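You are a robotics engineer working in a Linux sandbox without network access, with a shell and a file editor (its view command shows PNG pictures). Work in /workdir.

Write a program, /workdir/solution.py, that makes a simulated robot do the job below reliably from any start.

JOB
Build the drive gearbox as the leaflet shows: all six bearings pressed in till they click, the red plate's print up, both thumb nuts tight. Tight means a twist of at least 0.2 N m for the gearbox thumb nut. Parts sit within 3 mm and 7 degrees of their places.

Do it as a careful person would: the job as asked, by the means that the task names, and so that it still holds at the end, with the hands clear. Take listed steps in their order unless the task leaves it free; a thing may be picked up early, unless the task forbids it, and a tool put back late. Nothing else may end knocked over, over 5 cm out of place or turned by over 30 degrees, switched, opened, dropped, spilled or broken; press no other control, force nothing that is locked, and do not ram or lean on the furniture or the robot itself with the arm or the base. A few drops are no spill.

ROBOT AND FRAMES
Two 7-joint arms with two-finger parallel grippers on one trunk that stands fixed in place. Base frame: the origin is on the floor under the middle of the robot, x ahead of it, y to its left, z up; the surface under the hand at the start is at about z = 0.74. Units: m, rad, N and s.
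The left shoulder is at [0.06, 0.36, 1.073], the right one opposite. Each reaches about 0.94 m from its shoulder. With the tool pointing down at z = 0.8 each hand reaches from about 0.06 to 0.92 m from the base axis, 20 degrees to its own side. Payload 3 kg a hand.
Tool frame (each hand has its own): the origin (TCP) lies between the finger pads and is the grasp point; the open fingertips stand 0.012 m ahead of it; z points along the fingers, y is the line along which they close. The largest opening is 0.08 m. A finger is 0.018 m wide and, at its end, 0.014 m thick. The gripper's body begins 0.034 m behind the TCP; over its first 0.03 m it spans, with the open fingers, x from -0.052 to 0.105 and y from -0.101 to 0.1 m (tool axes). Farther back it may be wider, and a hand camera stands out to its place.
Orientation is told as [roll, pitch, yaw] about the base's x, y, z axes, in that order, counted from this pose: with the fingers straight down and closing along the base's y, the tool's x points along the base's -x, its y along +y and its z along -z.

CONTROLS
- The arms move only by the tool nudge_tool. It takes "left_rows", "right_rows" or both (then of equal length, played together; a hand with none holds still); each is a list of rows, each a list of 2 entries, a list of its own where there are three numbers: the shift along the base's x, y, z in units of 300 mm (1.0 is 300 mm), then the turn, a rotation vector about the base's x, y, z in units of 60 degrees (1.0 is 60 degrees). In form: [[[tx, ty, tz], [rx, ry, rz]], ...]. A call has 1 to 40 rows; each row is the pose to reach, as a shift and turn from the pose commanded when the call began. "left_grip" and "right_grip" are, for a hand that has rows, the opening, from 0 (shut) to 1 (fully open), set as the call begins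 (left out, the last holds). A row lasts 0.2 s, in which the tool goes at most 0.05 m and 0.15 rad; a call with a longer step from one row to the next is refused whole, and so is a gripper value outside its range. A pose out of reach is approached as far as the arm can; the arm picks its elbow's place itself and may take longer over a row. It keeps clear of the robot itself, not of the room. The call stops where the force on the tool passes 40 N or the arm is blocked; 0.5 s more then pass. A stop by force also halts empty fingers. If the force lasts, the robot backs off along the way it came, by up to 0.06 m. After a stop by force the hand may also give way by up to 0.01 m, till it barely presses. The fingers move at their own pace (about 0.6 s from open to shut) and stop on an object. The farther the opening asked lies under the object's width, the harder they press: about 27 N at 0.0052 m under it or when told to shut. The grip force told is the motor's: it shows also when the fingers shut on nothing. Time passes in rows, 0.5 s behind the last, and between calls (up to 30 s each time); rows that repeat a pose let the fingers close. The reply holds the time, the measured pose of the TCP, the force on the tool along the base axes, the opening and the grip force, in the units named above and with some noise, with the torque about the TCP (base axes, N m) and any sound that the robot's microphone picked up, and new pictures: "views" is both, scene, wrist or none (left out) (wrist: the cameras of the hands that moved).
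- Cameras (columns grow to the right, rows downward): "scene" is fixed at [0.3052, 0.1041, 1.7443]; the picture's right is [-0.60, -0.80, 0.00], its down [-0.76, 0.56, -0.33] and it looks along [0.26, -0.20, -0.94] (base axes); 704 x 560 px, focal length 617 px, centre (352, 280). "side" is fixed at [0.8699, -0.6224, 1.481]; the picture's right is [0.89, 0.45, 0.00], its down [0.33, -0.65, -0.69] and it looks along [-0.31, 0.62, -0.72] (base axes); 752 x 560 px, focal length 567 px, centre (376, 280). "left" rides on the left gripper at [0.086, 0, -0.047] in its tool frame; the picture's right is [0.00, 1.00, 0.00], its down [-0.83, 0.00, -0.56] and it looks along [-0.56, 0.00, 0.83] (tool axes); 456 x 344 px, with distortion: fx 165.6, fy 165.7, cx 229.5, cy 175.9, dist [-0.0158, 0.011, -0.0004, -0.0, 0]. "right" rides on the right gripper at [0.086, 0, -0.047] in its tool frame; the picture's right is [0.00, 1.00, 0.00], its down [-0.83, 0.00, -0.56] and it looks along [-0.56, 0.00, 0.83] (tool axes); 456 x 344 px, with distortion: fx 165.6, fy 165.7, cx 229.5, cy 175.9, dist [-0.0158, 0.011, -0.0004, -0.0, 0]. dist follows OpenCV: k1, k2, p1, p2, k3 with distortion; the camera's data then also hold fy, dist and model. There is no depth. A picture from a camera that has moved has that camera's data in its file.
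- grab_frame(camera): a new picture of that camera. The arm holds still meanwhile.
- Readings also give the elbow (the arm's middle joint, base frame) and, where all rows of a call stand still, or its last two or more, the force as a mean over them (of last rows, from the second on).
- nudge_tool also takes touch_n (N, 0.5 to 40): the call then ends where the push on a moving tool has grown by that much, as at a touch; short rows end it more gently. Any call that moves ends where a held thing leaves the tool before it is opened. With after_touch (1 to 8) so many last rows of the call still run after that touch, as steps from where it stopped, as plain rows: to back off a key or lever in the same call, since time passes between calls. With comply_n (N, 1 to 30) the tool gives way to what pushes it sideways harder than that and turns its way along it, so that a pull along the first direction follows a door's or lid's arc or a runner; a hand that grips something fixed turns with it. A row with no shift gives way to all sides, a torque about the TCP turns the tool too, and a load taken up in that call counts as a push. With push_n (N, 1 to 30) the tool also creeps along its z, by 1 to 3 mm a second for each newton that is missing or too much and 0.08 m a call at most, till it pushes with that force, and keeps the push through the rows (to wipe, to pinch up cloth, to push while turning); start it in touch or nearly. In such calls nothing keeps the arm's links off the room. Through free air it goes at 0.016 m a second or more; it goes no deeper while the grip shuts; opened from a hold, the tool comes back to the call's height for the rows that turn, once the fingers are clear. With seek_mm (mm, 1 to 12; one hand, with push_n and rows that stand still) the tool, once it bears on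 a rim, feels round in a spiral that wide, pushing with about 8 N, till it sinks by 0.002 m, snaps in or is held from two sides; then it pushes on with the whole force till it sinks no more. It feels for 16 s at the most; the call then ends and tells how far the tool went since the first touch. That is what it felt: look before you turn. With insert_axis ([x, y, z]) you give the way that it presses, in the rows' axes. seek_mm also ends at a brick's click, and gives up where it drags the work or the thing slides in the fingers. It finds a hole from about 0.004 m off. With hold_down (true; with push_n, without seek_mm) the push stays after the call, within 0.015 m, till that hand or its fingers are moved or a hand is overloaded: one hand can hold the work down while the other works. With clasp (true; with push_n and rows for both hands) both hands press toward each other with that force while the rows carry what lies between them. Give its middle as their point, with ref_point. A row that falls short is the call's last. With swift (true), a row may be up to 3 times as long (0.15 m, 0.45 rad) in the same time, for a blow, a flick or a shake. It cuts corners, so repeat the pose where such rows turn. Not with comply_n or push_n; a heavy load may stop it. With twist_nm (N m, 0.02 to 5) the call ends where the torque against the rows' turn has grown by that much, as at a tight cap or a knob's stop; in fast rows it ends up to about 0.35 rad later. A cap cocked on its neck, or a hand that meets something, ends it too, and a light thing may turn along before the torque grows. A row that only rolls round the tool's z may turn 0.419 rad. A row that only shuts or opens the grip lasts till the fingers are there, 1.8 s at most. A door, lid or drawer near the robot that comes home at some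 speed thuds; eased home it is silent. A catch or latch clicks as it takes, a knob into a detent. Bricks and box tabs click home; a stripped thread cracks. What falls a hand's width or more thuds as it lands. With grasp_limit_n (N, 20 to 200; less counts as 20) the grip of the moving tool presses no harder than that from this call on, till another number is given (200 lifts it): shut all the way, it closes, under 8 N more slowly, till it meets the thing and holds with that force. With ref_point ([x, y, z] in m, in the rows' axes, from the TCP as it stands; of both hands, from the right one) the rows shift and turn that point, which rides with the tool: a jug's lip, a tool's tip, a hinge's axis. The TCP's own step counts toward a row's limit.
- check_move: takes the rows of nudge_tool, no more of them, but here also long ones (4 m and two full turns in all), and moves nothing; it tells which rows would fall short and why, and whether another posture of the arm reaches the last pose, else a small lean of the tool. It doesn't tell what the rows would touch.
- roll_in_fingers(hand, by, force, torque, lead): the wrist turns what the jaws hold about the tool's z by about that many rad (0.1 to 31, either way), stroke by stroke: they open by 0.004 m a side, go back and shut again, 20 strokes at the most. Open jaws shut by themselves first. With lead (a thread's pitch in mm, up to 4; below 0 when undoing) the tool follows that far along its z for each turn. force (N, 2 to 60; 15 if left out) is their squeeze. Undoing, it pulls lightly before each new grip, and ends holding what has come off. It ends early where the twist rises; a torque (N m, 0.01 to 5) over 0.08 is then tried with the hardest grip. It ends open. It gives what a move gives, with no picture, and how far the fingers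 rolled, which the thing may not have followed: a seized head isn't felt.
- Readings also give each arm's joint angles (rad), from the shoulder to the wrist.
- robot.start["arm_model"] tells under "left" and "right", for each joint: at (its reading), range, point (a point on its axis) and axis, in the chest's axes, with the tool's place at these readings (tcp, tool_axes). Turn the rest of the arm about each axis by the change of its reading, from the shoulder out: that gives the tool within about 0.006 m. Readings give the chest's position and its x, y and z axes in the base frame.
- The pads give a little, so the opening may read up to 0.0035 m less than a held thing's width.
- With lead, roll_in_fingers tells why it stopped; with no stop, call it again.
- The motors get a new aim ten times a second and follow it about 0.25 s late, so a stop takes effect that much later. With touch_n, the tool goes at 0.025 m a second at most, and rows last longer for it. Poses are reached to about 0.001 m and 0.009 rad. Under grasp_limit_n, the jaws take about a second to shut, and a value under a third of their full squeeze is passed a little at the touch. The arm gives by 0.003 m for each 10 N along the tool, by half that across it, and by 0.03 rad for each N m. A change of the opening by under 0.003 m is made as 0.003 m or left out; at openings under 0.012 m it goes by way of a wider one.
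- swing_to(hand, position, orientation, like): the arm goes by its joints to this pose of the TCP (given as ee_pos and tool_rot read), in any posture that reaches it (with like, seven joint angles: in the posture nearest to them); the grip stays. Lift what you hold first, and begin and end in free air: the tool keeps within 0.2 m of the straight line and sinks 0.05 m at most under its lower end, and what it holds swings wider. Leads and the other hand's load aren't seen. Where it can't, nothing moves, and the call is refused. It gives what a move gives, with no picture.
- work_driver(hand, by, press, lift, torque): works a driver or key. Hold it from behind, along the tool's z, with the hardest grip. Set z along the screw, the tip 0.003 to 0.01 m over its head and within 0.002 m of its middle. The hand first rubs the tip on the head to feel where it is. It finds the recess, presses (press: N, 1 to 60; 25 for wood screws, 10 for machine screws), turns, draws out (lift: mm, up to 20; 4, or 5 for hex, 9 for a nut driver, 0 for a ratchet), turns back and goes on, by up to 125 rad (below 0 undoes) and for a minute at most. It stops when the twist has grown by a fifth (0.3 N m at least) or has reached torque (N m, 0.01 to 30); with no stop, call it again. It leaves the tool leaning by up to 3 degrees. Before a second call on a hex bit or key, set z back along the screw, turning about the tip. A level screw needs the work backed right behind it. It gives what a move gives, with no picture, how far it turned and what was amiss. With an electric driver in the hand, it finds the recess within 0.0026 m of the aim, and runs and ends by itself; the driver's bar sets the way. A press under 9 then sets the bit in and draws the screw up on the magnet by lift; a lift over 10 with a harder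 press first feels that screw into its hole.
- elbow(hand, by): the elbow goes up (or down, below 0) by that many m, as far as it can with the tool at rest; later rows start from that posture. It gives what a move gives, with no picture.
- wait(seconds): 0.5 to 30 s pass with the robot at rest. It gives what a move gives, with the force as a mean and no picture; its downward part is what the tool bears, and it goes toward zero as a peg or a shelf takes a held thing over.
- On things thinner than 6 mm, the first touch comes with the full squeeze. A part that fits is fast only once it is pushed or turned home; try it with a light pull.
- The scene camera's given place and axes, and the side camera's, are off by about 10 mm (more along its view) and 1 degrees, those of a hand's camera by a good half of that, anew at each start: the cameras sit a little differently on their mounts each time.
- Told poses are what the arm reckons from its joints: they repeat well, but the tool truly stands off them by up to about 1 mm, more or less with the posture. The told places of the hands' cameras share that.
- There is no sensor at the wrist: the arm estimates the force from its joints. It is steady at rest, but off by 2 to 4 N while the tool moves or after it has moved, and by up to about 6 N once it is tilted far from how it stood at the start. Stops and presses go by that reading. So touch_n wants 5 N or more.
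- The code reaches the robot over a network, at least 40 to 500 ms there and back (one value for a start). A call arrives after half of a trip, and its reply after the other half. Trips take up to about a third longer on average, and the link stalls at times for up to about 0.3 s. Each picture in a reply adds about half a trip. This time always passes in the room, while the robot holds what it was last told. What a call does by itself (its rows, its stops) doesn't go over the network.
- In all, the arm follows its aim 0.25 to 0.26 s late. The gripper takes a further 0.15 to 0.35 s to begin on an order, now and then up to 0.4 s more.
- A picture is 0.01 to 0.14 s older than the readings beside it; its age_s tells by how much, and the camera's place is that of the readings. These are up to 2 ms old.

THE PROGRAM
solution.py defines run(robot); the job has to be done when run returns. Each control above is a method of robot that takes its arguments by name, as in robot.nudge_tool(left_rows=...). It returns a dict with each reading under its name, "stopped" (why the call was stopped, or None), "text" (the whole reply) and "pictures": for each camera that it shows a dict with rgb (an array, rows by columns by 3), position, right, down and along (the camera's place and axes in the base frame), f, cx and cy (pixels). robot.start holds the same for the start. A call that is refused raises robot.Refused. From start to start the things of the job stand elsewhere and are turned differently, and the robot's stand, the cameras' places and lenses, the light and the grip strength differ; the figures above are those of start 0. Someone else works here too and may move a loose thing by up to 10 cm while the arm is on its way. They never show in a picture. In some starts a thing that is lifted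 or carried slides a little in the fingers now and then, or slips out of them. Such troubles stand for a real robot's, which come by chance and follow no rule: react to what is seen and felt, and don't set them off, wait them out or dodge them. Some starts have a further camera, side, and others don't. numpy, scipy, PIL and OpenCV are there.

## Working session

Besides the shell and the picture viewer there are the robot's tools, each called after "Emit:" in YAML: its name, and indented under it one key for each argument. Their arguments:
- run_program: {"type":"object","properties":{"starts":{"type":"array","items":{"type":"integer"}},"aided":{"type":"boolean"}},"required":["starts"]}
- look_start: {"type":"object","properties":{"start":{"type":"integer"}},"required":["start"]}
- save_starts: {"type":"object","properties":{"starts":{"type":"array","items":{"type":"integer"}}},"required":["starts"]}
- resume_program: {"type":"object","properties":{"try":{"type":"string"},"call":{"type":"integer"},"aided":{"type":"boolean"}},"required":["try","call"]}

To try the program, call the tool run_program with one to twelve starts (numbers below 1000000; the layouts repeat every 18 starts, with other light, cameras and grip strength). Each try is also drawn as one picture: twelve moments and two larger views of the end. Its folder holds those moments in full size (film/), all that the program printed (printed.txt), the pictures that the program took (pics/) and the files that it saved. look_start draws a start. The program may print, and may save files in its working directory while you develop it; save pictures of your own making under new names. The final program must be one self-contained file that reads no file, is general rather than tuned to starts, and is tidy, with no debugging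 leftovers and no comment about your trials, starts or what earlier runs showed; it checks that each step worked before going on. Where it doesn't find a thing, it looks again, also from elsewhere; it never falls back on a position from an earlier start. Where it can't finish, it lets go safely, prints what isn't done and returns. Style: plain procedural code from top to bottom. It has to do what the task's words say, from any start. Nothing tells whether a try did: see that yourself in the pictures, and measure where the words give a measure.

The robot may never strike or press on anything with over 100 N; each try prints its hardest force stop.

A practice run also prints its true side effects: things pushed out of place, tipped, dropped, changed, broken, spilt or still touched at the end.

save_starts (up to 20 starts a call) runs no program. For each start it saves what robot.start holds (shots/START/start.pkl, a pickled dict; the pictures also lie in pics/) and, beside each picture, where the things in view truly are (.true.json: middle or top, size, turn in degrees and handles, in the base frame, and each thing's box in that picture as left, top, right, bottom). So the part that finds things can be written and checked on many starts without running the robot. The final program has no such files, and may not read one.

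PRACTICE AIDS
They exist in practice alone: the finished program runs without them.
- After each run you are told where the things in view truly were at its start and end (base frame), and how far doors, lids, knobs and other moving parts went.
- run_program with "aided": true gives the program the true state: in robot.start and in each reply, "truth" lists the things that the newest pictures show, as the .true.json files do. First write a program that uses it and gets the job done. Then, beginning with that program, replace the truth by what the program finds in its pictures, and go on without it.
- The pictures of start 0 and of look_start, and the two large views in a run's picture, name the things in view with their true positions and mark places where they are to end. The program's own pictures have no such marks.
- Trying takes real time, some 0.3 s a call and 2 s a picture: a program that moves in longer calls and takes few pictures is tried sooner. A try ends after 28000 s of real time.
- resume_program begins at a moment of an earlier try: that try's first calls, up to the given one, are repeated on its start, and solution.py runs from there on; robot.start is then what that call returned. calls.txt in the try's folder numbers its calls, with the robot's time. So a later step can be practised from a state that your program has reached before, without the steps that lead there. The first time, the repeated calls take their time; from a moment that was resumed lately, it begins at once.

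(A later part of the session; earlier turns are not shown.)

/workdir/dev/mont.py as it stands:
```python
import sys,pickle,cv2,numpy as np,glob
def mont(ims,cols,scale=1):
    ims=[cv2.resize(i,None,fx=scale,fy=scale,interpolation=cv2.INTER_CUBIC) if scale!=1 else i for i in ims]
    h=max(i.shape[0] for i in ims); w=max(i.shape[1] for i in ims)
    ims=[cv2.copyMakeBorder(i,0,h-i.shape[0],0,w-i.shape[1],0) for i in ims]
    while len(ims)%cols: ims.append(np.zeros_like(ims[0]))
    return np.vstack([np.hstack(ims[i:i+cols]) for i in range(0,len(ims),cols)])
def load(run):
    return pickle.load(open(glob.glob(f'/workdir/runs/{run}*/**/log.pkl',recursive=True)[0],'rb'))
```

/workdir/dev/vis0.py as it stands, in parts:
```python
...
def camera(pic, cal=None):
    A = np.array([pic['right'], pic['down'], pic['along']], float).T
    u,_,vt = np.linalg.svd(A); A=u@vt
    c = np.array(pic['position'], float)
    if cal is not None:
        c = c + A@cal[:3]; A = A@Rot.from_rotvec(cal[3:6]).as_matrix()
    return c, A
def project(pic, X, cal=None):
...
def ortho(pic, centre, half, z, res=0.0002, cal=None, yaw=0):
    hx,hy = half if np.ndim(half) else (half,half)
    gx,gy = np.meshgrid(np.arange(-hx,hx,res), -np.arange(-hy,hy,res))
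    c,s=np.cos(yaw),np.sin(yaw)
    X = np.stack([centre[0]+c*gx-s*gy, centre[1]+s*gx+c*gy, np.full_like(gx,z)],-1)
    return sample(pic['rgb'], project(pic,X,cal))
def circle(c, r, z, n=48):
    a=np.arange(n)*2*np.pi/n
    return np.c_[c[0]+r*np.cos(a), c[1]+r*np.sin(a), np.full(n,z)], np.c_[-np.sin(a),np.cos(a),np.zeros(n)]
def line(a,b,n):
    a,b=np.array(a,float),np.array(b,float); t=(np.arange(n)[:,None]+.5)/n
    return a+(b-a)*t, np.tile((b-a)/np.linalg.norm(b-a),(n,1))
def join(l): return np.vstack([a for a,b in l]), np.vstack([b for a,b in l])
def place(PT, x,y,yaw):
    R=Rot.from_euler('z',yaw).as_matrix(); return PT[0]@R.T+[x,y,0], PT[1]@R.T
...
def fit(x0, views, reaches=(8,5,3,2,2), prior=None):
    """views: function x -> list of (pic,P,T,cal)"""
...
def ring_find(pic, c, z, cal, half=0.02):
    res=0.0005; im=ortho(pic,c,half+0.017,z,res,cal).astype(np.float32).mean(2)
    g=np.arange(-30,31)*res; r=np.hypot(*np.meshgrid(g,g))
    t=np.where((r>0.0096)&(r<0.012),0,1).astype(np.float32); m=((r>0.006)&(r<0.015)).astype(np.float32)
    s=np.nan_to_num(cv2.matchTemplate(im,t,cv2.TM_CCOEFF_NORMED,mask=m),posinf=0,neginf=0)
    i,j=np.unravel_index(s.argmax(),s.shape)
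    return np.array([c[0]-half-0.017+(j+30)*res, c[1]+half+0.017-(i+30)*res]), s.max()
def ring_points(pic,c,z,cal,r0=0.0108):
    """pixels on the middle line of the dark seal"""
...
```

```bash
cd /workdir; cut -c1-210 runs/004_start3/printed.txt | head -24
cat > dev/c4.py <<'EOF'
import sys; sys.path.insert(0,'/workdir/dev')
from mont import *; from vis0 import *
np.set_printoptions(precision=2,suppress=True,linewidth=160)
L=load('004')
for h,b in (('right',(0.462,-0.13)),('left',(0.446,0.149))):
  pics=[l['pic'] for l in L if l['cam']==h and l['tag']=='cal']
  cal=np.zeros(6); B=np.r_[b,0.749]
  for it in range(3):
    obs=[]
    for i,p in enumerate(pics):
        c,s=ring_find(p,B,B[2],cal)
        c,r,pts,e=ring_points(p,c,B[2],cal,0.0104)
        obs.append((i,project(p,np.r_[c,B[2]],cal)))
        if it==2: print(i,(c-B[:2])*1000,round(r*1000,2),round(e*1000,2),round(s,2),obs[-1][1])
    res=lambda x:np.concatenate([project(pics[i],x[6:],x[:6])-u for i,u in obs])
    o=least_squares(res,np.r_[cal,B],x_scale=0.01,loss='soft_l1'); cal=o.x[:6]; B=o.x[6:]
  print(h,o.x*1000, np.abs(o.fun).mean(), np.sqrt(np.diag(np.linalg.inv(o.jac.T@o.jac)))*0.15*1000)
  np.save(f'dev/cal3{h[0]}.npy',cal)
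cv2.imwrite('v/a.png',mont([l['pic']['rgb'][170:,130:330,::-1] for l in L if l['tag']=='shut'],2,4))
EOF
python3 dev/c4.py
```

```text
go right [ 0.402 -0.13   0.789] {} -> t=32.6 p=[0.4023, -0.1306, 0.7886] r=[0.0, 0.004, -0.004] F=[-0.6, 1.3, -0.6] T=[-0.06, -0.34, 0.03] w=0.0 g=30.9 stop=None []
rel right [0.0003 0.     0.    ] [0 0 0] None {} -> t=33.6 p=[0.4023, -0.1306, 0.7887] r=[0.0, 0.004, -0.004] F=[-0.6, 1.3, -0.5] T=[-0.08, -0.33, 0.03] w=0.0 g=29.7 stop=None []
rel right [0.0003 0.     0.    ] [0 0 0] None {} -> t=34.4 p=[0.4023, -0.1306, 0.7887] r=[0.0, 0.004, -0.004] F=[-0.7, 1.3, -0.6] T=[-0.07, -0.35, 0.03] w=0.0 g=30.5 stop=None []
rel right [0.0003 0.     0.    ] [0 0 0] None {} -> t=35.2 p=[0.4032, -0.1306, 0.7887] r=[0.0, 0.004, -0.004] F=[-0.9, 1.6, -0.3] T=[-0.16, -0.54, 0.18] w=0.0 g=30.4 stop=None []
rel right [-0.0003  0.      0.    ] [0 0 0] None {} -> t=36.0 p=[0.4032, -0.1307, 0.7887] r=[0.0, 0.004, -0.004] F=[-0.9, 1.6, -0.3] T=[-0.16, -0.57, 0.18] w=0.0 g=30.5 stop=None []
rel right [-0.0003  0.      0.    ] [0 0 0] None {} -> t=36.9 p=[0.402, -0.1305, 0.7888] r=[0.0, 0.004, -0.004] F=[-1.2, 1.2, -0.5] T=[-0.04, -0.42, 0.17] w=0.0 g=30.5 stop=None []
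rel right [-0.0003  0.      0.    ] [0 0 0] None {} -> t=37.7 p=[0.4021, -0.1305, 0.7888] r=[0.0, 0.004, -0.004] F=[-1.1, 1.1, -0.6] T=[-0.05, -0.41, 0.17] w=0.0 g=30.4 stop=None []
rel right [0.     0.0005 0.    ] [0 0 0] None {} -> t=38.5 p=[0.4023, -0.1292, 0.7887] r=[0.0, 0.004, -0.004] F=[-0.8, 1.1, -0.9] T=[-0.1, -0.24, 0.16] w=0.0 g=29.8 stop=None []
rel right [ 0.     -0.0005  0.    ] [0 0 0] None {} -> t=39.3 p=[0.4022, -0.1293, 0.7886] r=[0.0, 0.004, -0.004] F=[-0.9, 1.2, -1.0] T=[-0.08, -0.25, 0.16] w=0.0 g=29.9 stop=None []
rel right [0 0 0] [0 0 0] None {} -> t=40.1 p=[0.4022, -0.1293, 0.7887] r=[0.0, 0.004, -0.004] F=[-0.9, 1.2, -1.1] T=[-0.1, -0.26, 0.15] w=0.0 g=30.3 stop=None []
t=42.7 p=[0.4022, -0.1293, 0.7887] r=[0.0, 0.004, -0.004] F=[-1.0, 1.2, -1.1] T=[-0.08, -0.26, 0.17] w=0.0 g=30.4 stop=None []
go right [ 0.402 -0.13   0.76 ] {} -> t=43.5 p=[0.4012, -0.1316, 0.7599] r=[0.0, -0.005, 0.005] F=[0.5, 0.3, -2.7] T=[0.05, -0.23, 0.15] w=0.0 g=30.1 stop=None []
rel right [ 0.     0.    -0.015] [0 0 0] None {'touch_n': 6} -> t=45.0 p=[0.4016, -0.1308, 0.7525] r=[-0.001, -0.003, 0.004] F=[1.0, 0.5, -0.5] T=[0.01, 0.02, 0.22] w=0.0 g=0.8 stop=stopped in row 5 (right hand
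 axes: [[1.0, 0.0, 0.0], [0.0, 1.0, 0.0], [0.0, 0.0, 1.0]]
stops so far: 1, the hardest at 40 N
stopped in row 5 (right hand): the force on the tool passed its limit at 40 N (the readings are from after the stop); the commanded pose is now the measured one
rel right [0 0 0] [0 0 0] None {} -> t=46.2 p=[0.4016, -0.1303, 0.7525] r=[0.0, -0.005, 0.005] F=[0.5, 1.8, -0.6] T=[-0.08, -0.01, 0.25] w=0.0 g=0.0 stop=None ['stops so far: 1, the hardest at 40 N']
rel right [ 0.     0.    -0.003] [0 0 0] None {} -> t=47.5 p=[0.4016, -0.1305, 0.7524] r=[0.0, -0.003, 0.005] F=[-1.3, 0.3, 7.7] T=[-0.12, 0.09, 0.26] w=0.0 g=0.0 stop=None ['stops so far: 1, the hardest at 40 
rel right [ 0.     0.    -0.003] [0 0 0] None {} -> t=48.7 p=[0.4016, -0.1305, 0.7524] r=[0.0, -0.003, 0.005] F=[-3.2, -1.3, 16.5] T=[-0.14, 0.17, 0.28] w=0.0 g=0.1 stop=None ['stops so far: 1, the hardest at 4
rel right [0.   0.   0.02] [0 0 0] None {} -> t=49.9 p=[0.4017, -0.1304, 0.7663] r=[0.0, -0.005, 0.005] F=[-0.2, 1.2, -0.9] T=[-0.07, -0.18, 0.19] w=0.0 g=0.0 stop=None ['stops so far: 1, the hardest at 40 N']
go left [0.386 0.149 0.789] {} -> t=85.9 p=[0.3866, 0.1491, 0.7886] r=[-0.002, -0.002, 0.0] F=[-0.6, 1.7, 1.5] T=[-0.29, 0.01, 0.06] w=0.0 g=30.7 stop=None ['stops so far: 1, the hardest at 40 N']
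rel left [0.0003 0.     0.    ] [0 0 0] None {} -> t=86.9 p=[0.3866, 0.1491, 0.7886] r=[-0.002, -0.002, 0.0] F=[-0.6, 1.7, 1.6] T=[-0.28, 0.02, 0.03] w=0.0 g=30.5 stop=None ['stops so far: 1, the hardest at 40 
rel left [0.0003 0.     0.    ] [0 0 0] None {} -> t=87.7 p=[0.3866, 0.1491, 0.7886] r=[-0.002, -0.002, 0.0] F=[-0.6, 1.6, 1.5] T=[-0.28, 0.01, 0.05] w=0.0 g=29.5 stop=None ['stops so far: 1, the hardest at 40 
rel left [0.0003 0.     0.    ] [0 0 0] None {} -> t=88.5 p=[0.3874, 0.1491, 0.7886] r=[-0.002, 0.0, 0.0] F=[0.0, -0.4, 0.8] T=[-0.08, 0.06, -0.01] w=0.0 g=30.2 stop=None ['stops so far: 1, the hardest at 40 N'
0 [-0.02  0.15] 10.42 0.04 0.86 [232.06 120.34]
1 [ 0.1  -0.16] 10.42 0.03 0.82 [232.29  60.26]
2 [-0.01  0.02] 10.48 0.08 0.88 [230.19 191.4 ]
3 [-0.19 -0.05] 10.43 0.07 0.85 [142.95 147.38]
4 [-0.07 -0.  ] 10.47 0.05 0.88 [318.25 148.79]
5 [0.09 0.  ] 10.44 0.07 0.75 [231.35 148.59]
6 [-0.01 -0.01] 10.48 0.06 0.84 [229.42 182.15]
7 [-0.12 -0.03] 10.43 0.04 0.83 [230.54 147.79]
8 [ 0.24 -0.13] 10.49 0.08 0.86 [229.84 182.67]
9 [-0.    0.23] 10.43 0.05 0.85 [232.89 113.31]
10 [-0.2   0.13] 10.42 0.04 0.83 [230.5  159.11]
11 [-0.04 -0.11] 10.45 0.05 0.88 [192.47 136.04]
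12 [ 0.07 -0.01] 10.45 0.05 0.85 [268.81 134.79]
right [  -0.54    4.49    6.61   -4.24    0.58  -11.2   460.99 -129.08  748.34] 0.11942568483694607 [0.2  0.31 0.15 1.98 1.52 0.97 0.05 0.06 0.19]
0 [-0.08 -0.05] 10.35 0.03 0.79 [223.83 126.08]
1 [ 0.13 -0.29] 10.42 0.02 0.79 [221.16  61.34]
2 [-0.11  0.11] 10.35 0.04 0.83 [222.55 203.3 ]
3 [-0.14 -0.1 ] 10.39 0.03 0.81 [125.11 156.54]
4 [0.09 0.14] 10.42 0.04 0.85 [320.12 157.39]
5 [ 0.16 -0.18] 10.41 0.04 0.83 [222.14 156.81]
6 [-0.18 -0.02] 10.41 0.08 0.79 [224.06 194.7 ]
7 [-0.02 -0.05] 10.43 0.04 0.82 [221.71 157.03]
8 [-0.15 -0.12] 10.39 0.04 0.81 [223.52 194.23]
9 [-0.04  0.36] 10.4 0.05 0.86 [221.19 119.67]
10 [-0.1   0.05] 10.39 0.04 0.62 [224.23 166.63]
11 [0.1  0.09] 10.42 0.04 0.84 [181.66 140.07]
12 [0.06 0.1 ] 10.41 0.03 0.79 [265.21 143.68]
left [  3.54  -2.06  17.61   4.49   8.36  -0.55 446.45 149.29 748.71] 0.18184108470060395 [0.17 0.27 0.14 1.82 1.42 0.88 0.05 0.06 0.17]
```

View /workdir/v/a.png

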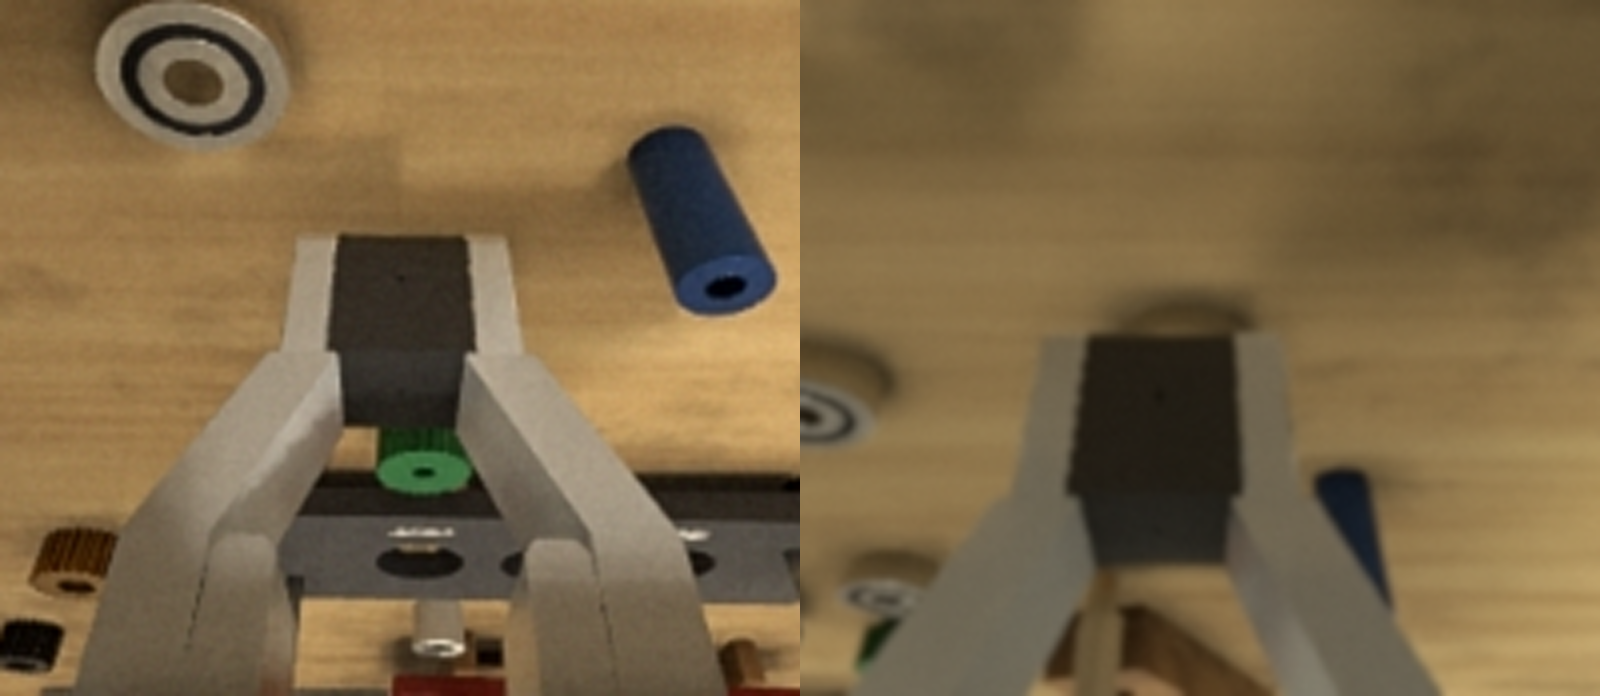

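```bash
cd /workdir; cat > dev/c5.py <<'EOF'
import sys; sys.path.insert(0,'/workdir/dev')
from mont import *; from vis0 import *
np.set_printoptions(precision=2,suppress=True,linewidth=160)
L=load('003'); pics=[l['pic'] for l in L[:7]]; cal=np.load('dev/cal3r.npy')
# height of the print: agreement of the rectified lettering between views
def nc(a,b): a=a-a.mean(); b=b-b.mean(); return (a*b).sum()/np.sqrt((a*a).sum()*(b*b).sum())
for z in np.arange(0.746,0.756,0.001):
    o=[ortho(p,(0.562,-0.125),(0.014,0.007),z,0.0002,cal,-np.pi/2).mean(2) for p in pics]
    print(round(z,4),np.round([nc(o[1],b) for b in o],2))
def grid(im,half,res,step=0.01):
    im=np.ascontiguousarray(im[:,:,::-1]); h,w=im.shape[:2]
    for x in np.arange(-0.2,0.2,step):
        for y in np.arange(-0.2,0.2,step):
            cv2.circle(im,(int(round((x+half[0])/res)),int(round((half[1]-y)/res))),1,(255,0,255),-1)
    return im
z=0.7515
cv2.imwrite('v/b.png',mont([grid(ortho(p,(0.589,-0.084),(.11,.045),z,.000125,cal,-np.pi/2),(.11,.045),.000125) for p in (pics[1],pics[4])],1))
EOF
python3 dev/c5.py
```

```text
0.746 [ 0.47  1.    0.23  0.26  0.1  -0.01 -0.07]
0.747 [0.56 1.   0.22 0.33 0.1  0.03 0.01]
0.748 [0.65 1.   0.24 0.42 0.1  0.06 0.09]
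0.749 [0.74 1.   0.28 0.54 0.1  0.11 0.16]
0.75 [0.82 1.   0.36 0.66 0.12 0.18 0.24]
0.751 [0.88 1.   0.46 0.78 0.18 0.28 0.35]
0.752 [0.92 1.   0.59 0.86 0.3  0.44 0.51]
0.753 [0.93 1.   0.72 0.89 0.49 0.69 0.75]
0.754 [0.92 1.   0.84 0.85 0.72 0.92 0.93]
0.755 [0.87 1.   0.92 0.76 0.89 0.95 0.87]
0.756 [0.81 1.   0.95 0.62 0.9  0.71 0.63]
```

View /workdir/v/b.png

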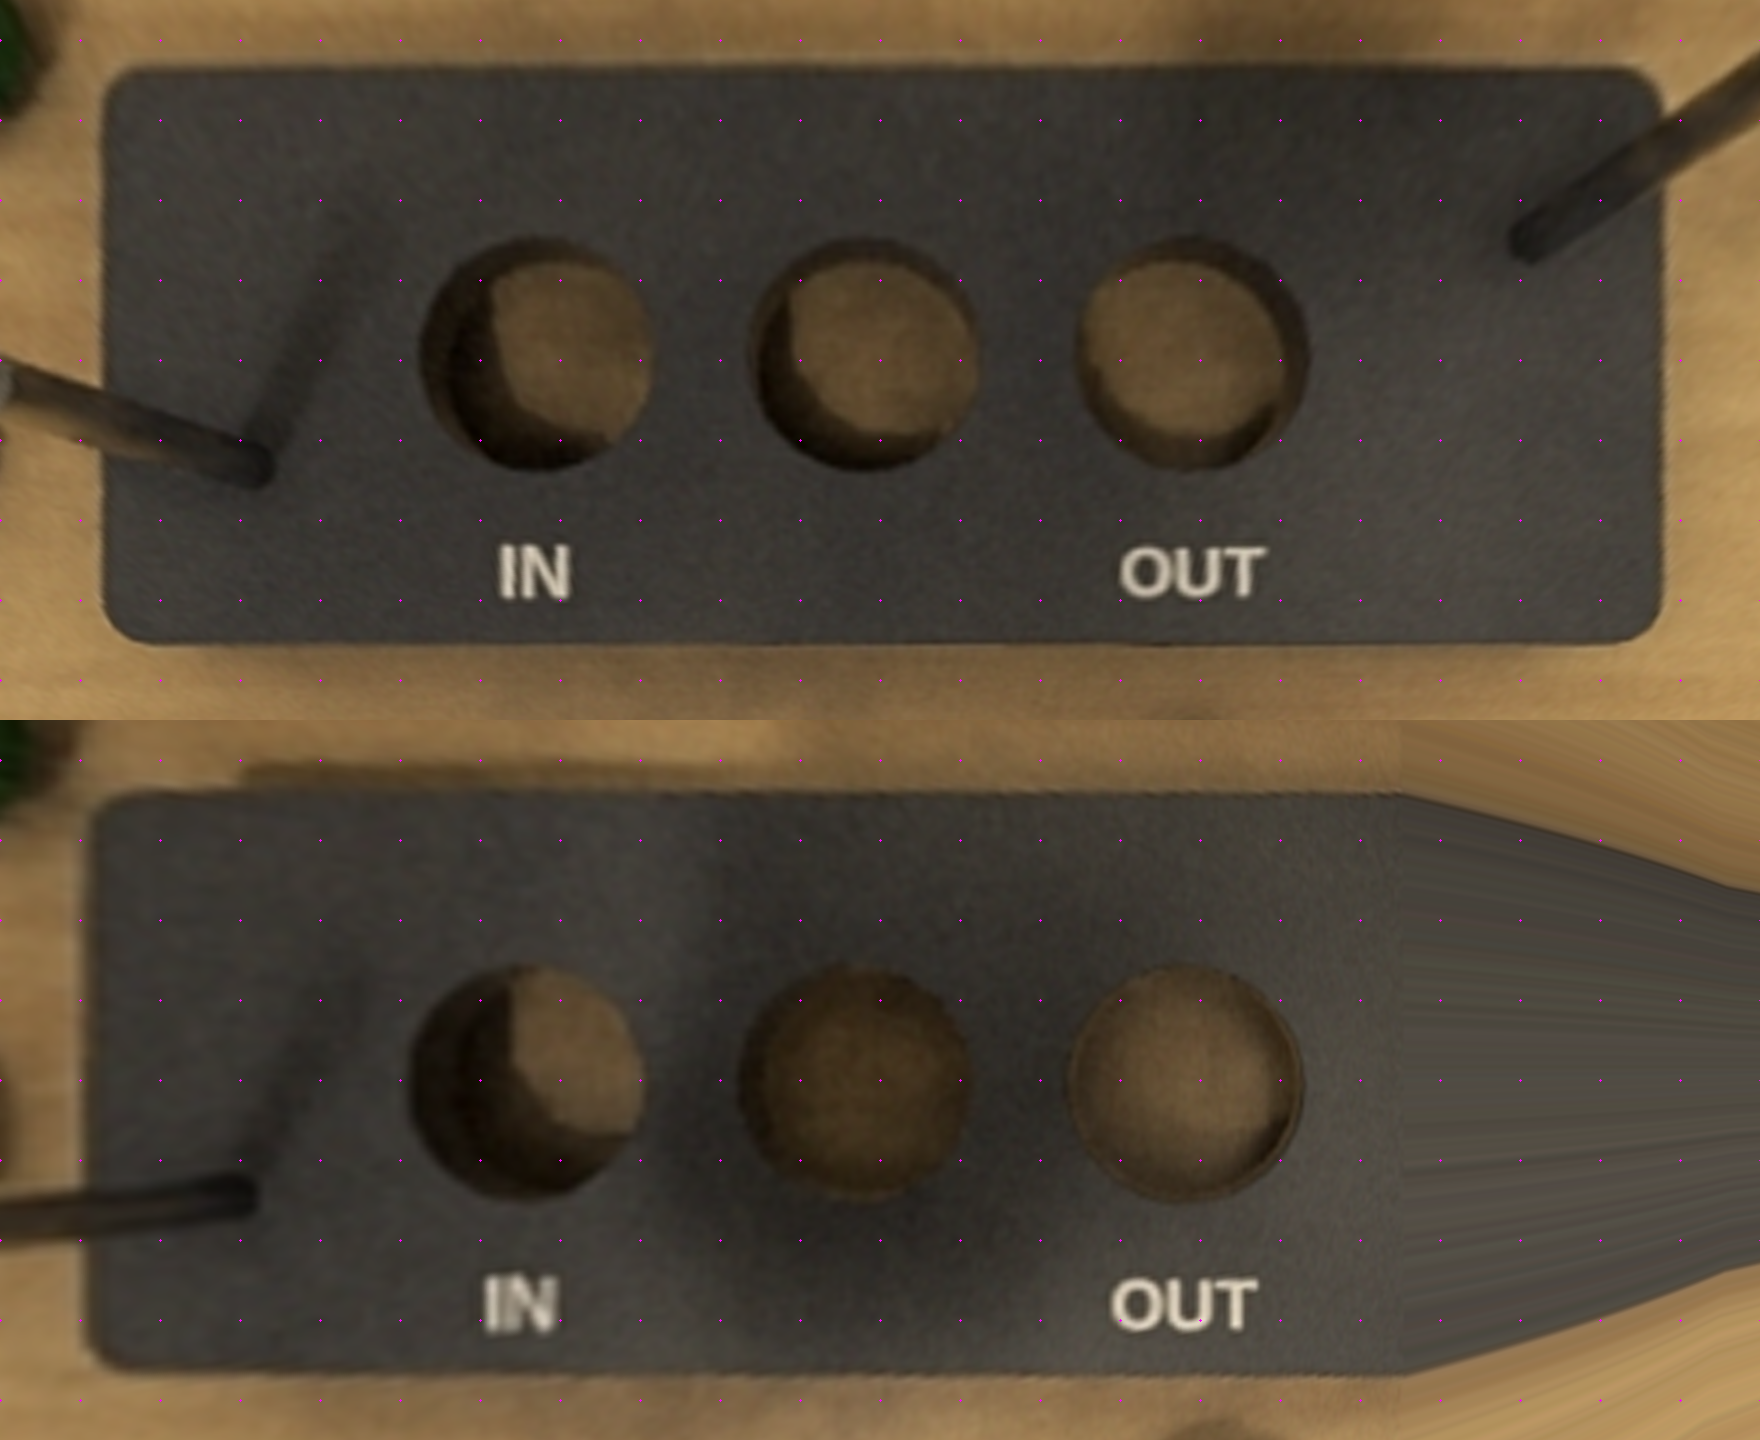

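```bash
cd /workdir; cat > dev/c6.py <<'EOF'
import sys; sys.path.insert(0,'/workdir/dev')
from mont import *; from vis0 import *
np.set_printoptions(precision=2,suppress=True,linewidth=160)
L=load('003'); pics=[l['pic'] for l in L[:7]]; cal=np.load('dev/cal3r.npy')
def base(p,x,y,yaw,z,L2,W2,r,d,th=0.006):
    c=Rot.from_euler('z',-yaw).apply(camera(p,cal)[0]-[x,y,0])
    l=[circle((k*d,0),r,z,32) for k in(-1,0,1)]
    for s in (-1,1):
        zz=z-th*(s*c[1]>0.035); l.append(line((-L2+.008,s*W2,zz),(L2-.008,s*W2,zz),30))
        zz=z-th*(s*c[0]>0.095); l.append(line((s*L2,-W2+.008,zz),(s*L2,W2-.008,zz),12))
    return place(join(l),x,y,yaw)
x0=np.array([0.5895,-0.0835,-np.pi/2,0.7545,0.095,0.035,0.0143,0.04,0.006])
x,e,o=fit(x0,lambda x:[(p,*base(p,*x),cal) for p in pics],(3,2,1.5,1.5)); print(x*1000,e)
for p in pics:
    y,e,o=fit(x[:3],lambda y:[(p,*base(p,*y,*x[3:]),cal)],(1.5,1.5)); print((y-x[:3])*1000,e)
def grid(im,half,res,step=0.005):
    im=np.ascontiguousarray(im[:,:,::-1]); h,w=im.shape[:2]
    for x in np.arange(-0.2,0.2,step):
        for y in np.arange(-0.2,0.2,step):
            cv2.circle(im,(int(round((x+half[0])/res)),int(round((half[1]-y)/res))),1,(255,0,255),-1)
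    return im
ims=[]
for i,c,z in [(7,(0.649,-0.324),.752),(8,(0.621,-0.245),.752),(9,(0.721,-0.295),.752),(10,(0.531,-0.295),.752),(11,(0.673,-0.241),.7535),(12,(0.462,-0.13),.749),(13,(0.418,-0.078),.769),(4,(0.524,-0.131),.750)]:
    ims.append(grid(ortho(L[i]['pic'],c,.03,z,.000125,cal),(.03,.03),.000125))
cv2.imwrite('v/b.png',mont(ims,4))
EOF
python3 dev/c6.py
```

```text
[  589.14   -82.02 -1571.91   753.97    93.68    35.62    14.34    40.29     8.94] 0.2690282358692848
[-0.41  0.02 -3.42] 0.17133611255356096
[-0.11 -0.15  0.58] 0.23695224222945455
[ 0.05 -0.16  0.77] 0.12453847035351853
[ 0.48 -0.13 -0.83] 0.09143619291776672
[-0.53  0.44 -1.3 ] 0.283255717902011
[-0.04 -0.01 -1.21] 0.1252746044879221
[ 0.1   0.16 -0.49] 0.12435868775394236
```

View /workdir/v/b.png

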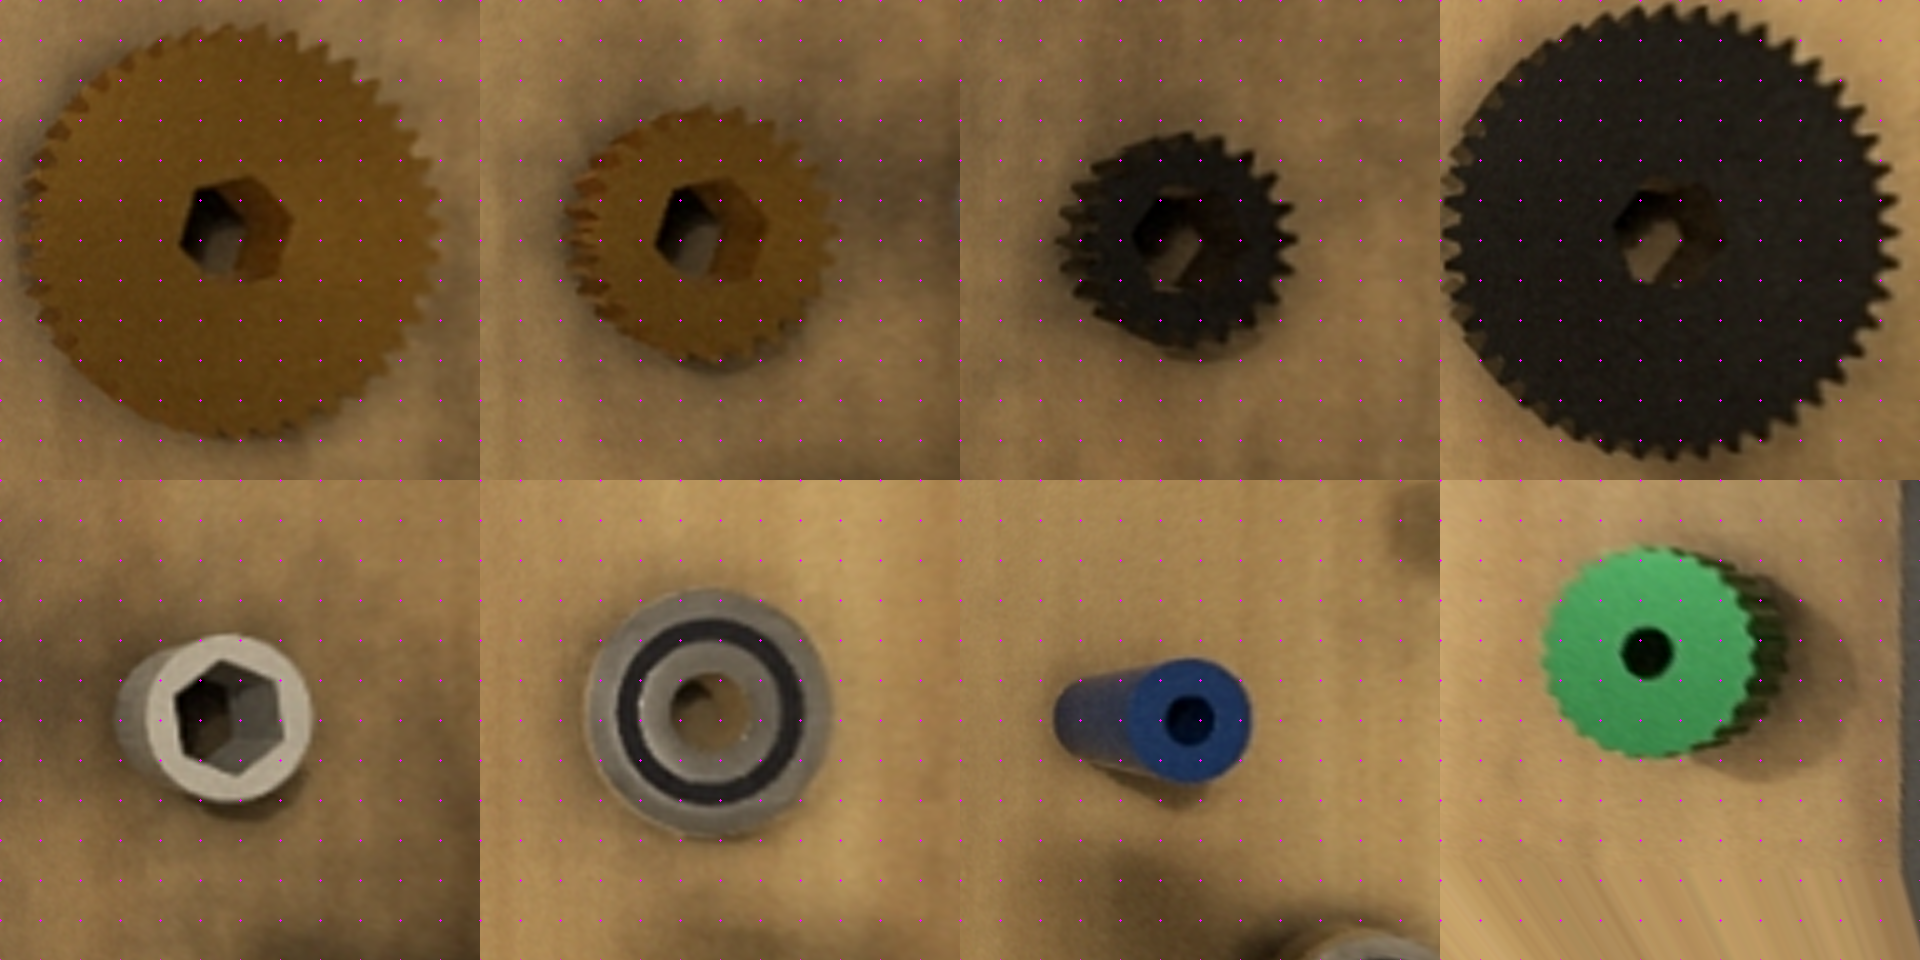

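```bash
cd /workdir; cat > dev/c6.py <<'EOF'
import sys; sys.path.insert(0,'/workdir/dev')
from mont import *; from vis0 import *
np.set_printoptions(precision=2,suppress=True,linewidth=160)
L=load('003'); pics=[l['pic'] for l in L[:7]]; cal=np.load('dev/cal3r.npy')
def base(p,x,y,yaw,z,L2,W2,r,d,th,ox,oy):
    c=Rot.from_euler('z',-yaw).apply(camera(p,cal)[0]-[x,y,0])
    l=[circle((k*d,0),r,z,32) for k in(-1,0,1)]
    for s in (-1,1):
        zz=z-th*(s*c[1]>0.035); l.append(line((ox-L2+.008,oy+s*W2,zz),(ox+L2-.008,oy+s*W2,zz),30))
        zz=z-th*(s*c[0]>0.095); l.append(line((ox+s*L2,-W2+.008,zz),(ox+s*L2,W2-.008,zz),12))
    return place(join(l),x,y,yaw)
x0=np.array([0.5892,-0.082,-np.pi/2,0.754,0.0955,0.0355,0.0143,0.0402,0.008,0.0025,0])
x,e,o=fit(x0,lambda x:[(p,*base(p,*x),cal) for p in pics],(3,2,1.5,1.5)); print(x*1000,e)
for p in pics:
    y,e,o=fit(x[:3],lambda y:[(p,*base(p,*y,*x[3:]),cal)],(1.5,1.5)); print((y-x[:3])*1000,e)
def grid(im,half,res,step=0.005):
    im=np.ascontiguousarray(im[:,:,::-1]); h,w=im.shape[:2]
    for x in np.arange(-0.2,0.2,step):
        for y in np.arange(-0.2,0.2,step):
            cv2.circle(im,(int(round((x+half[0])/res)),int(round((half[1]-y)/res))),1,(255,0,255),-1)
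    return im
ims=[]
R=Rot.from_euler('z',x[2]).as_matrix()[:2,:2]
for z in (x[3],0.8025):
  for c,ii in (((-0.075,-0.014),(1,4,5)),((0.08,0.014),(1,2,3))):
    for i in ii: ims.append(grid(ortho(pics[i],x[:2]+R@c,.015,z,.0001,cal,x[2]),(.015,.015),.0001))
cv2.imwrite('v/b.png',mont(ims,6))
EOF
python3 dev/c6.py
```

```text
[  589.09   -82.02 -1571.95   753.98    95.98    35.62    14.34    40.29     9.04     2.33     0.06] 0.26261600652270845
[-0.4   0.03 -3.07] 0.14973050978098298
[-0.09 -0.08  0.47] 0.25406776101385475
[ 0.06 -0.21  0.65] 0.13961972415783896
[ 0.49 -0.12 -0.77] 0.10668408489069076
[-0.54  0.44 -2.54] 0.2712083128808658
[-0.03 -0.07 -1.25] 0.12020257029001816
[ 0.1   0.16 -0.3 ] 0.1384941681229909
```

View /workdir/v/b.png

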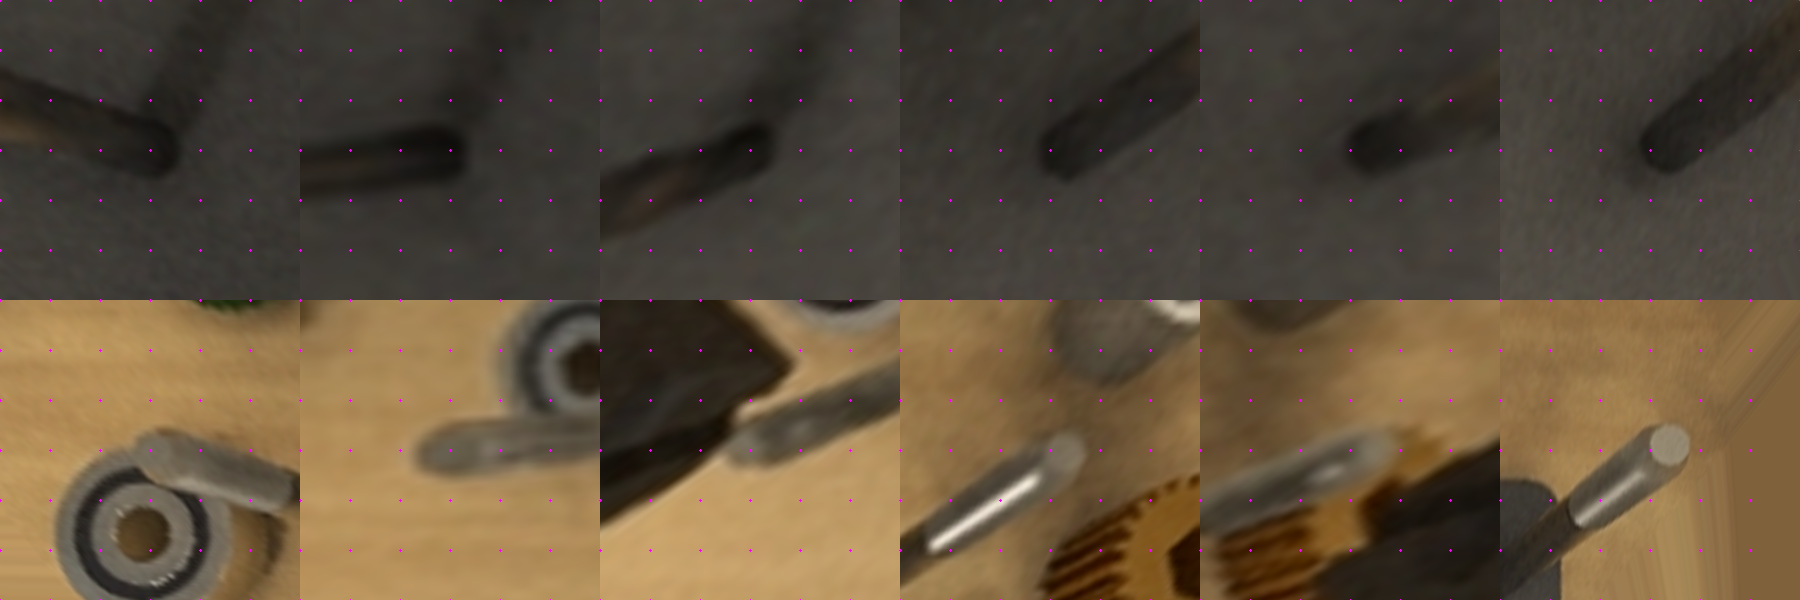

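```bash
cd /workdir
cat > dev/xlib.py <<'EOF'
import numpy as np, cv2, pickle, time
from scipy.spatial.transform import Rotation as Rot
np.set_printoptions(precision=4,suppress=True,linewidth=200)
R0 = np.diag([-1., 1., -1.])
class S: robot=None; last=None; log=[]; aim={}
CAL={'right':np.array([-0.54,4.49,6.61,-4.24,0.58,-11.2])/1000,'left':np.array([3.54,-2.06,17.61,4.49,8.36,-0.55])/1000}
def note(r):
    S.last = {**(S.last or {}), **{k:v for k,v in r.items() if k!='pictures'}}
    return r
def pose(h):
    return np.array(S.last[h+'_ee_pos']), Rot.from_euler('xyz', S.last[h+'_tool_rot']).as_matrix()
def Rz(a): return Rot.from_euler('z', a).as_matrix()
def short(r,h):
    extra=[l[:230] for l in r['text'].split('\n') if not l.startswith(('left_','right_','chest','time:','left joints','right joints','stops so far'))]
    return f"t={r['time']} p={np.round(np.array(r[h+'_ee_pos'])*1000,1)} r={r[h+'_tool_rot']} F={r[h+'_contact_force']} T={r[h+'_wrist_torque']} w={r[h+'_grip_width']*1000:.1f} g={r[h+'_gripper_force']} {extra or ''}"
def go(h, p=None, yaw=None, R=None, grip=None, v=0.04, w=0.13, hold=0, say=True, d=None, n=None, **kw):
    p0,Rc=S.aim[h]
    if p is None: p=p0+(d if d is not None else 0)
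    p=np.array(p,float)
    if R is None: R = Rz(yaw) if yaw is not None else Rc
    dd=p-p0; rv=Rot.from_matrix(R@Rc.T).as_rotvec()
    n = n or max(1, int(np.ceil(max(np.linalg.norm(dd)/v, np.linalg.norm(rv)/w)-1e-6)))
    rows=[[list(dd*(i+1)/n/0.3), list(rv*(i+1)/n/(np.pi/3))] for i in range(n)]
    a = {h+'_rows': rows+[rows[-1]]*hold}
    if grip is not None: a[h+'_grip']=grip/0.08
    r = note(S.robot.nudge_tool(**a, **kw))
    S.aim[h]=pose(h) if r['stopped'] or 'push_n' in kw else (p,R)
    if say or r['stopped']: print(h[0],np.round(p*1000,1),kw or '','->',short(r,h))
    return r
def fine(h,p,yaw=None,tol=0.0003):
    p=np.array(p,float); go(h,p,yaw,say=False,v=0.02,hold=1)
    for i in range(3):
        e=p-pose(h)[0]
        if np.linalg.norm(e[:2])<tol: break
        go(h,d=e*0.8,say=False)
    print('fine',i,np.round((pose(h)[0]-p)*1000,1))
def snap(cam, tag):
    r = note(S.robot.grab_frame(camera=cam))
    S.log.append(dict(tag=tag, cam=cam, pic=dict(r['pictures'][cam]), read=dict(S.last)))
    pickle.dump(S.log, open('log.pkl','wb'))
    return r['pictures'][cam]
def begin(robot):
    S.robot=robot; S.last=None; S.log=[]; note(robot.start)
    S.aim={h:pose(h) for h in ('left','right')}
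def base_model(p,cal,x,y,yaw,z=0.754,holes=True):
    L2,W2,r,d,th,ox=0.096,0.0356,0.0144,0.0403,0.009,0.0023
    c=Rot.from_euler('z',-yaw).apply(camera(p,cal)[0]-[x,y,0])
    l=[circle((k*d,0),r,z,32) for k in(-1,0,1) if holes]
    for s in (-1,1):
        zz=z-th*(s*c[1]>0.035); l.append(line((ox-L2+.008,s*W2,zz),(ox+L2-.008,s*W2,zz),30))
        zz=z-th*(s*c[0]>0.095); l.append(line((ox+s*L2,-W2+.008,zz),(ox+s*L2,W2-.008,zz),12))
    return place(join(l),x,y,yaw)
def see_base(h,B,tag='base',holes=True):
    p=snap(h,tag); B2,e,o=fit(B,lambda y:[(p,*base_model(p,CAL[h],*y,holes=holes),CAL[h])],(4,2,1.5,1.5)); print('base',np.round(B2*1000,2),round(e,2)); return B2
def see_ring(h,c,z,tag='ring'):
    p=snap(h,tag); c,s=ring_find(p,c,z,CAL[h]); c,r,pts,e=ring_points(p,c,z,CAL[h],0.0104); print('ring',np.round(c*1000,2),round(r*1000,2),round(e*1000,2),round(s,2)); return c
def onbase(B,x,y=0): return B[:2]+Rz(B[2])[:2,:2]@[x,y]
EOF
cat > dev/e3.py <<'EOF'
def run(robot):
    begin(robot); h='right'
    go('left',[0.40,0.45,1.0],0,say=False)
    B=np.array([0.5891,-0.082,-np.pi/2])
    for k,(b,err) in enumerate((((0.462,-0.13),0),((0.461,0.066),0.001),((0.394,-0.164),0.002))):
        go(h,[*b,0.84],0,grip=0.05,say=False); go(h,[*b,0.80],say=False)
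        c=see_ring(h,b,0.7485)
        fine(h,[*c,0.757]); p=pose(h)[0]; off=c-p[:2]; hz=0.7485-p[2]
        go(h,grip=0,hold=3)
        go(h,[*c,0.84],say=False); t=onbase(B,(1-k)*0.0403)
        go(h,[*t,0.84],say=False); go(h,[*t,0.80],hold=1)
        B=see_base(h,B); p=pose(h)[0]; c=see_ring(h,p[:2],p[2]+hz,'held'); print('held',(c-p[:2])*1000,off*1000)
        t=onbase(B,(1-k)*0.0403)-(c-p[:2])+[err,0]
        fine(h,[*t,0.7635-hz+0.002])
        for i in range(5): go(h,d=[0,0,-0.002],n=2,hold=2)
        snap(h,'in')
        if k: go(h,n=3,push_n=15,seek_mm=3)
        go(h,grip=0.045,hold=2); go(h,d=[0,0,0.02],say=False); snap(h,'rel')
        go(h,grip=0,hold=3,say=False); go(h,[*onbase(B,(1-k)*0.0403),0.773])
        for i in range(7): 
            r=go(h,d=[0,0,-0.002],n=2,hold=2)
            if r['stopped'] or r[h+'_contact_force'][2]>28: break
        go(h,[*t,0.84],say=False); B=see_base(h,B,holes=False)
EOF
cat dev/vis0.py dev/xlib.py dev/e3.py > solution.py
```

```text
(no output)
```

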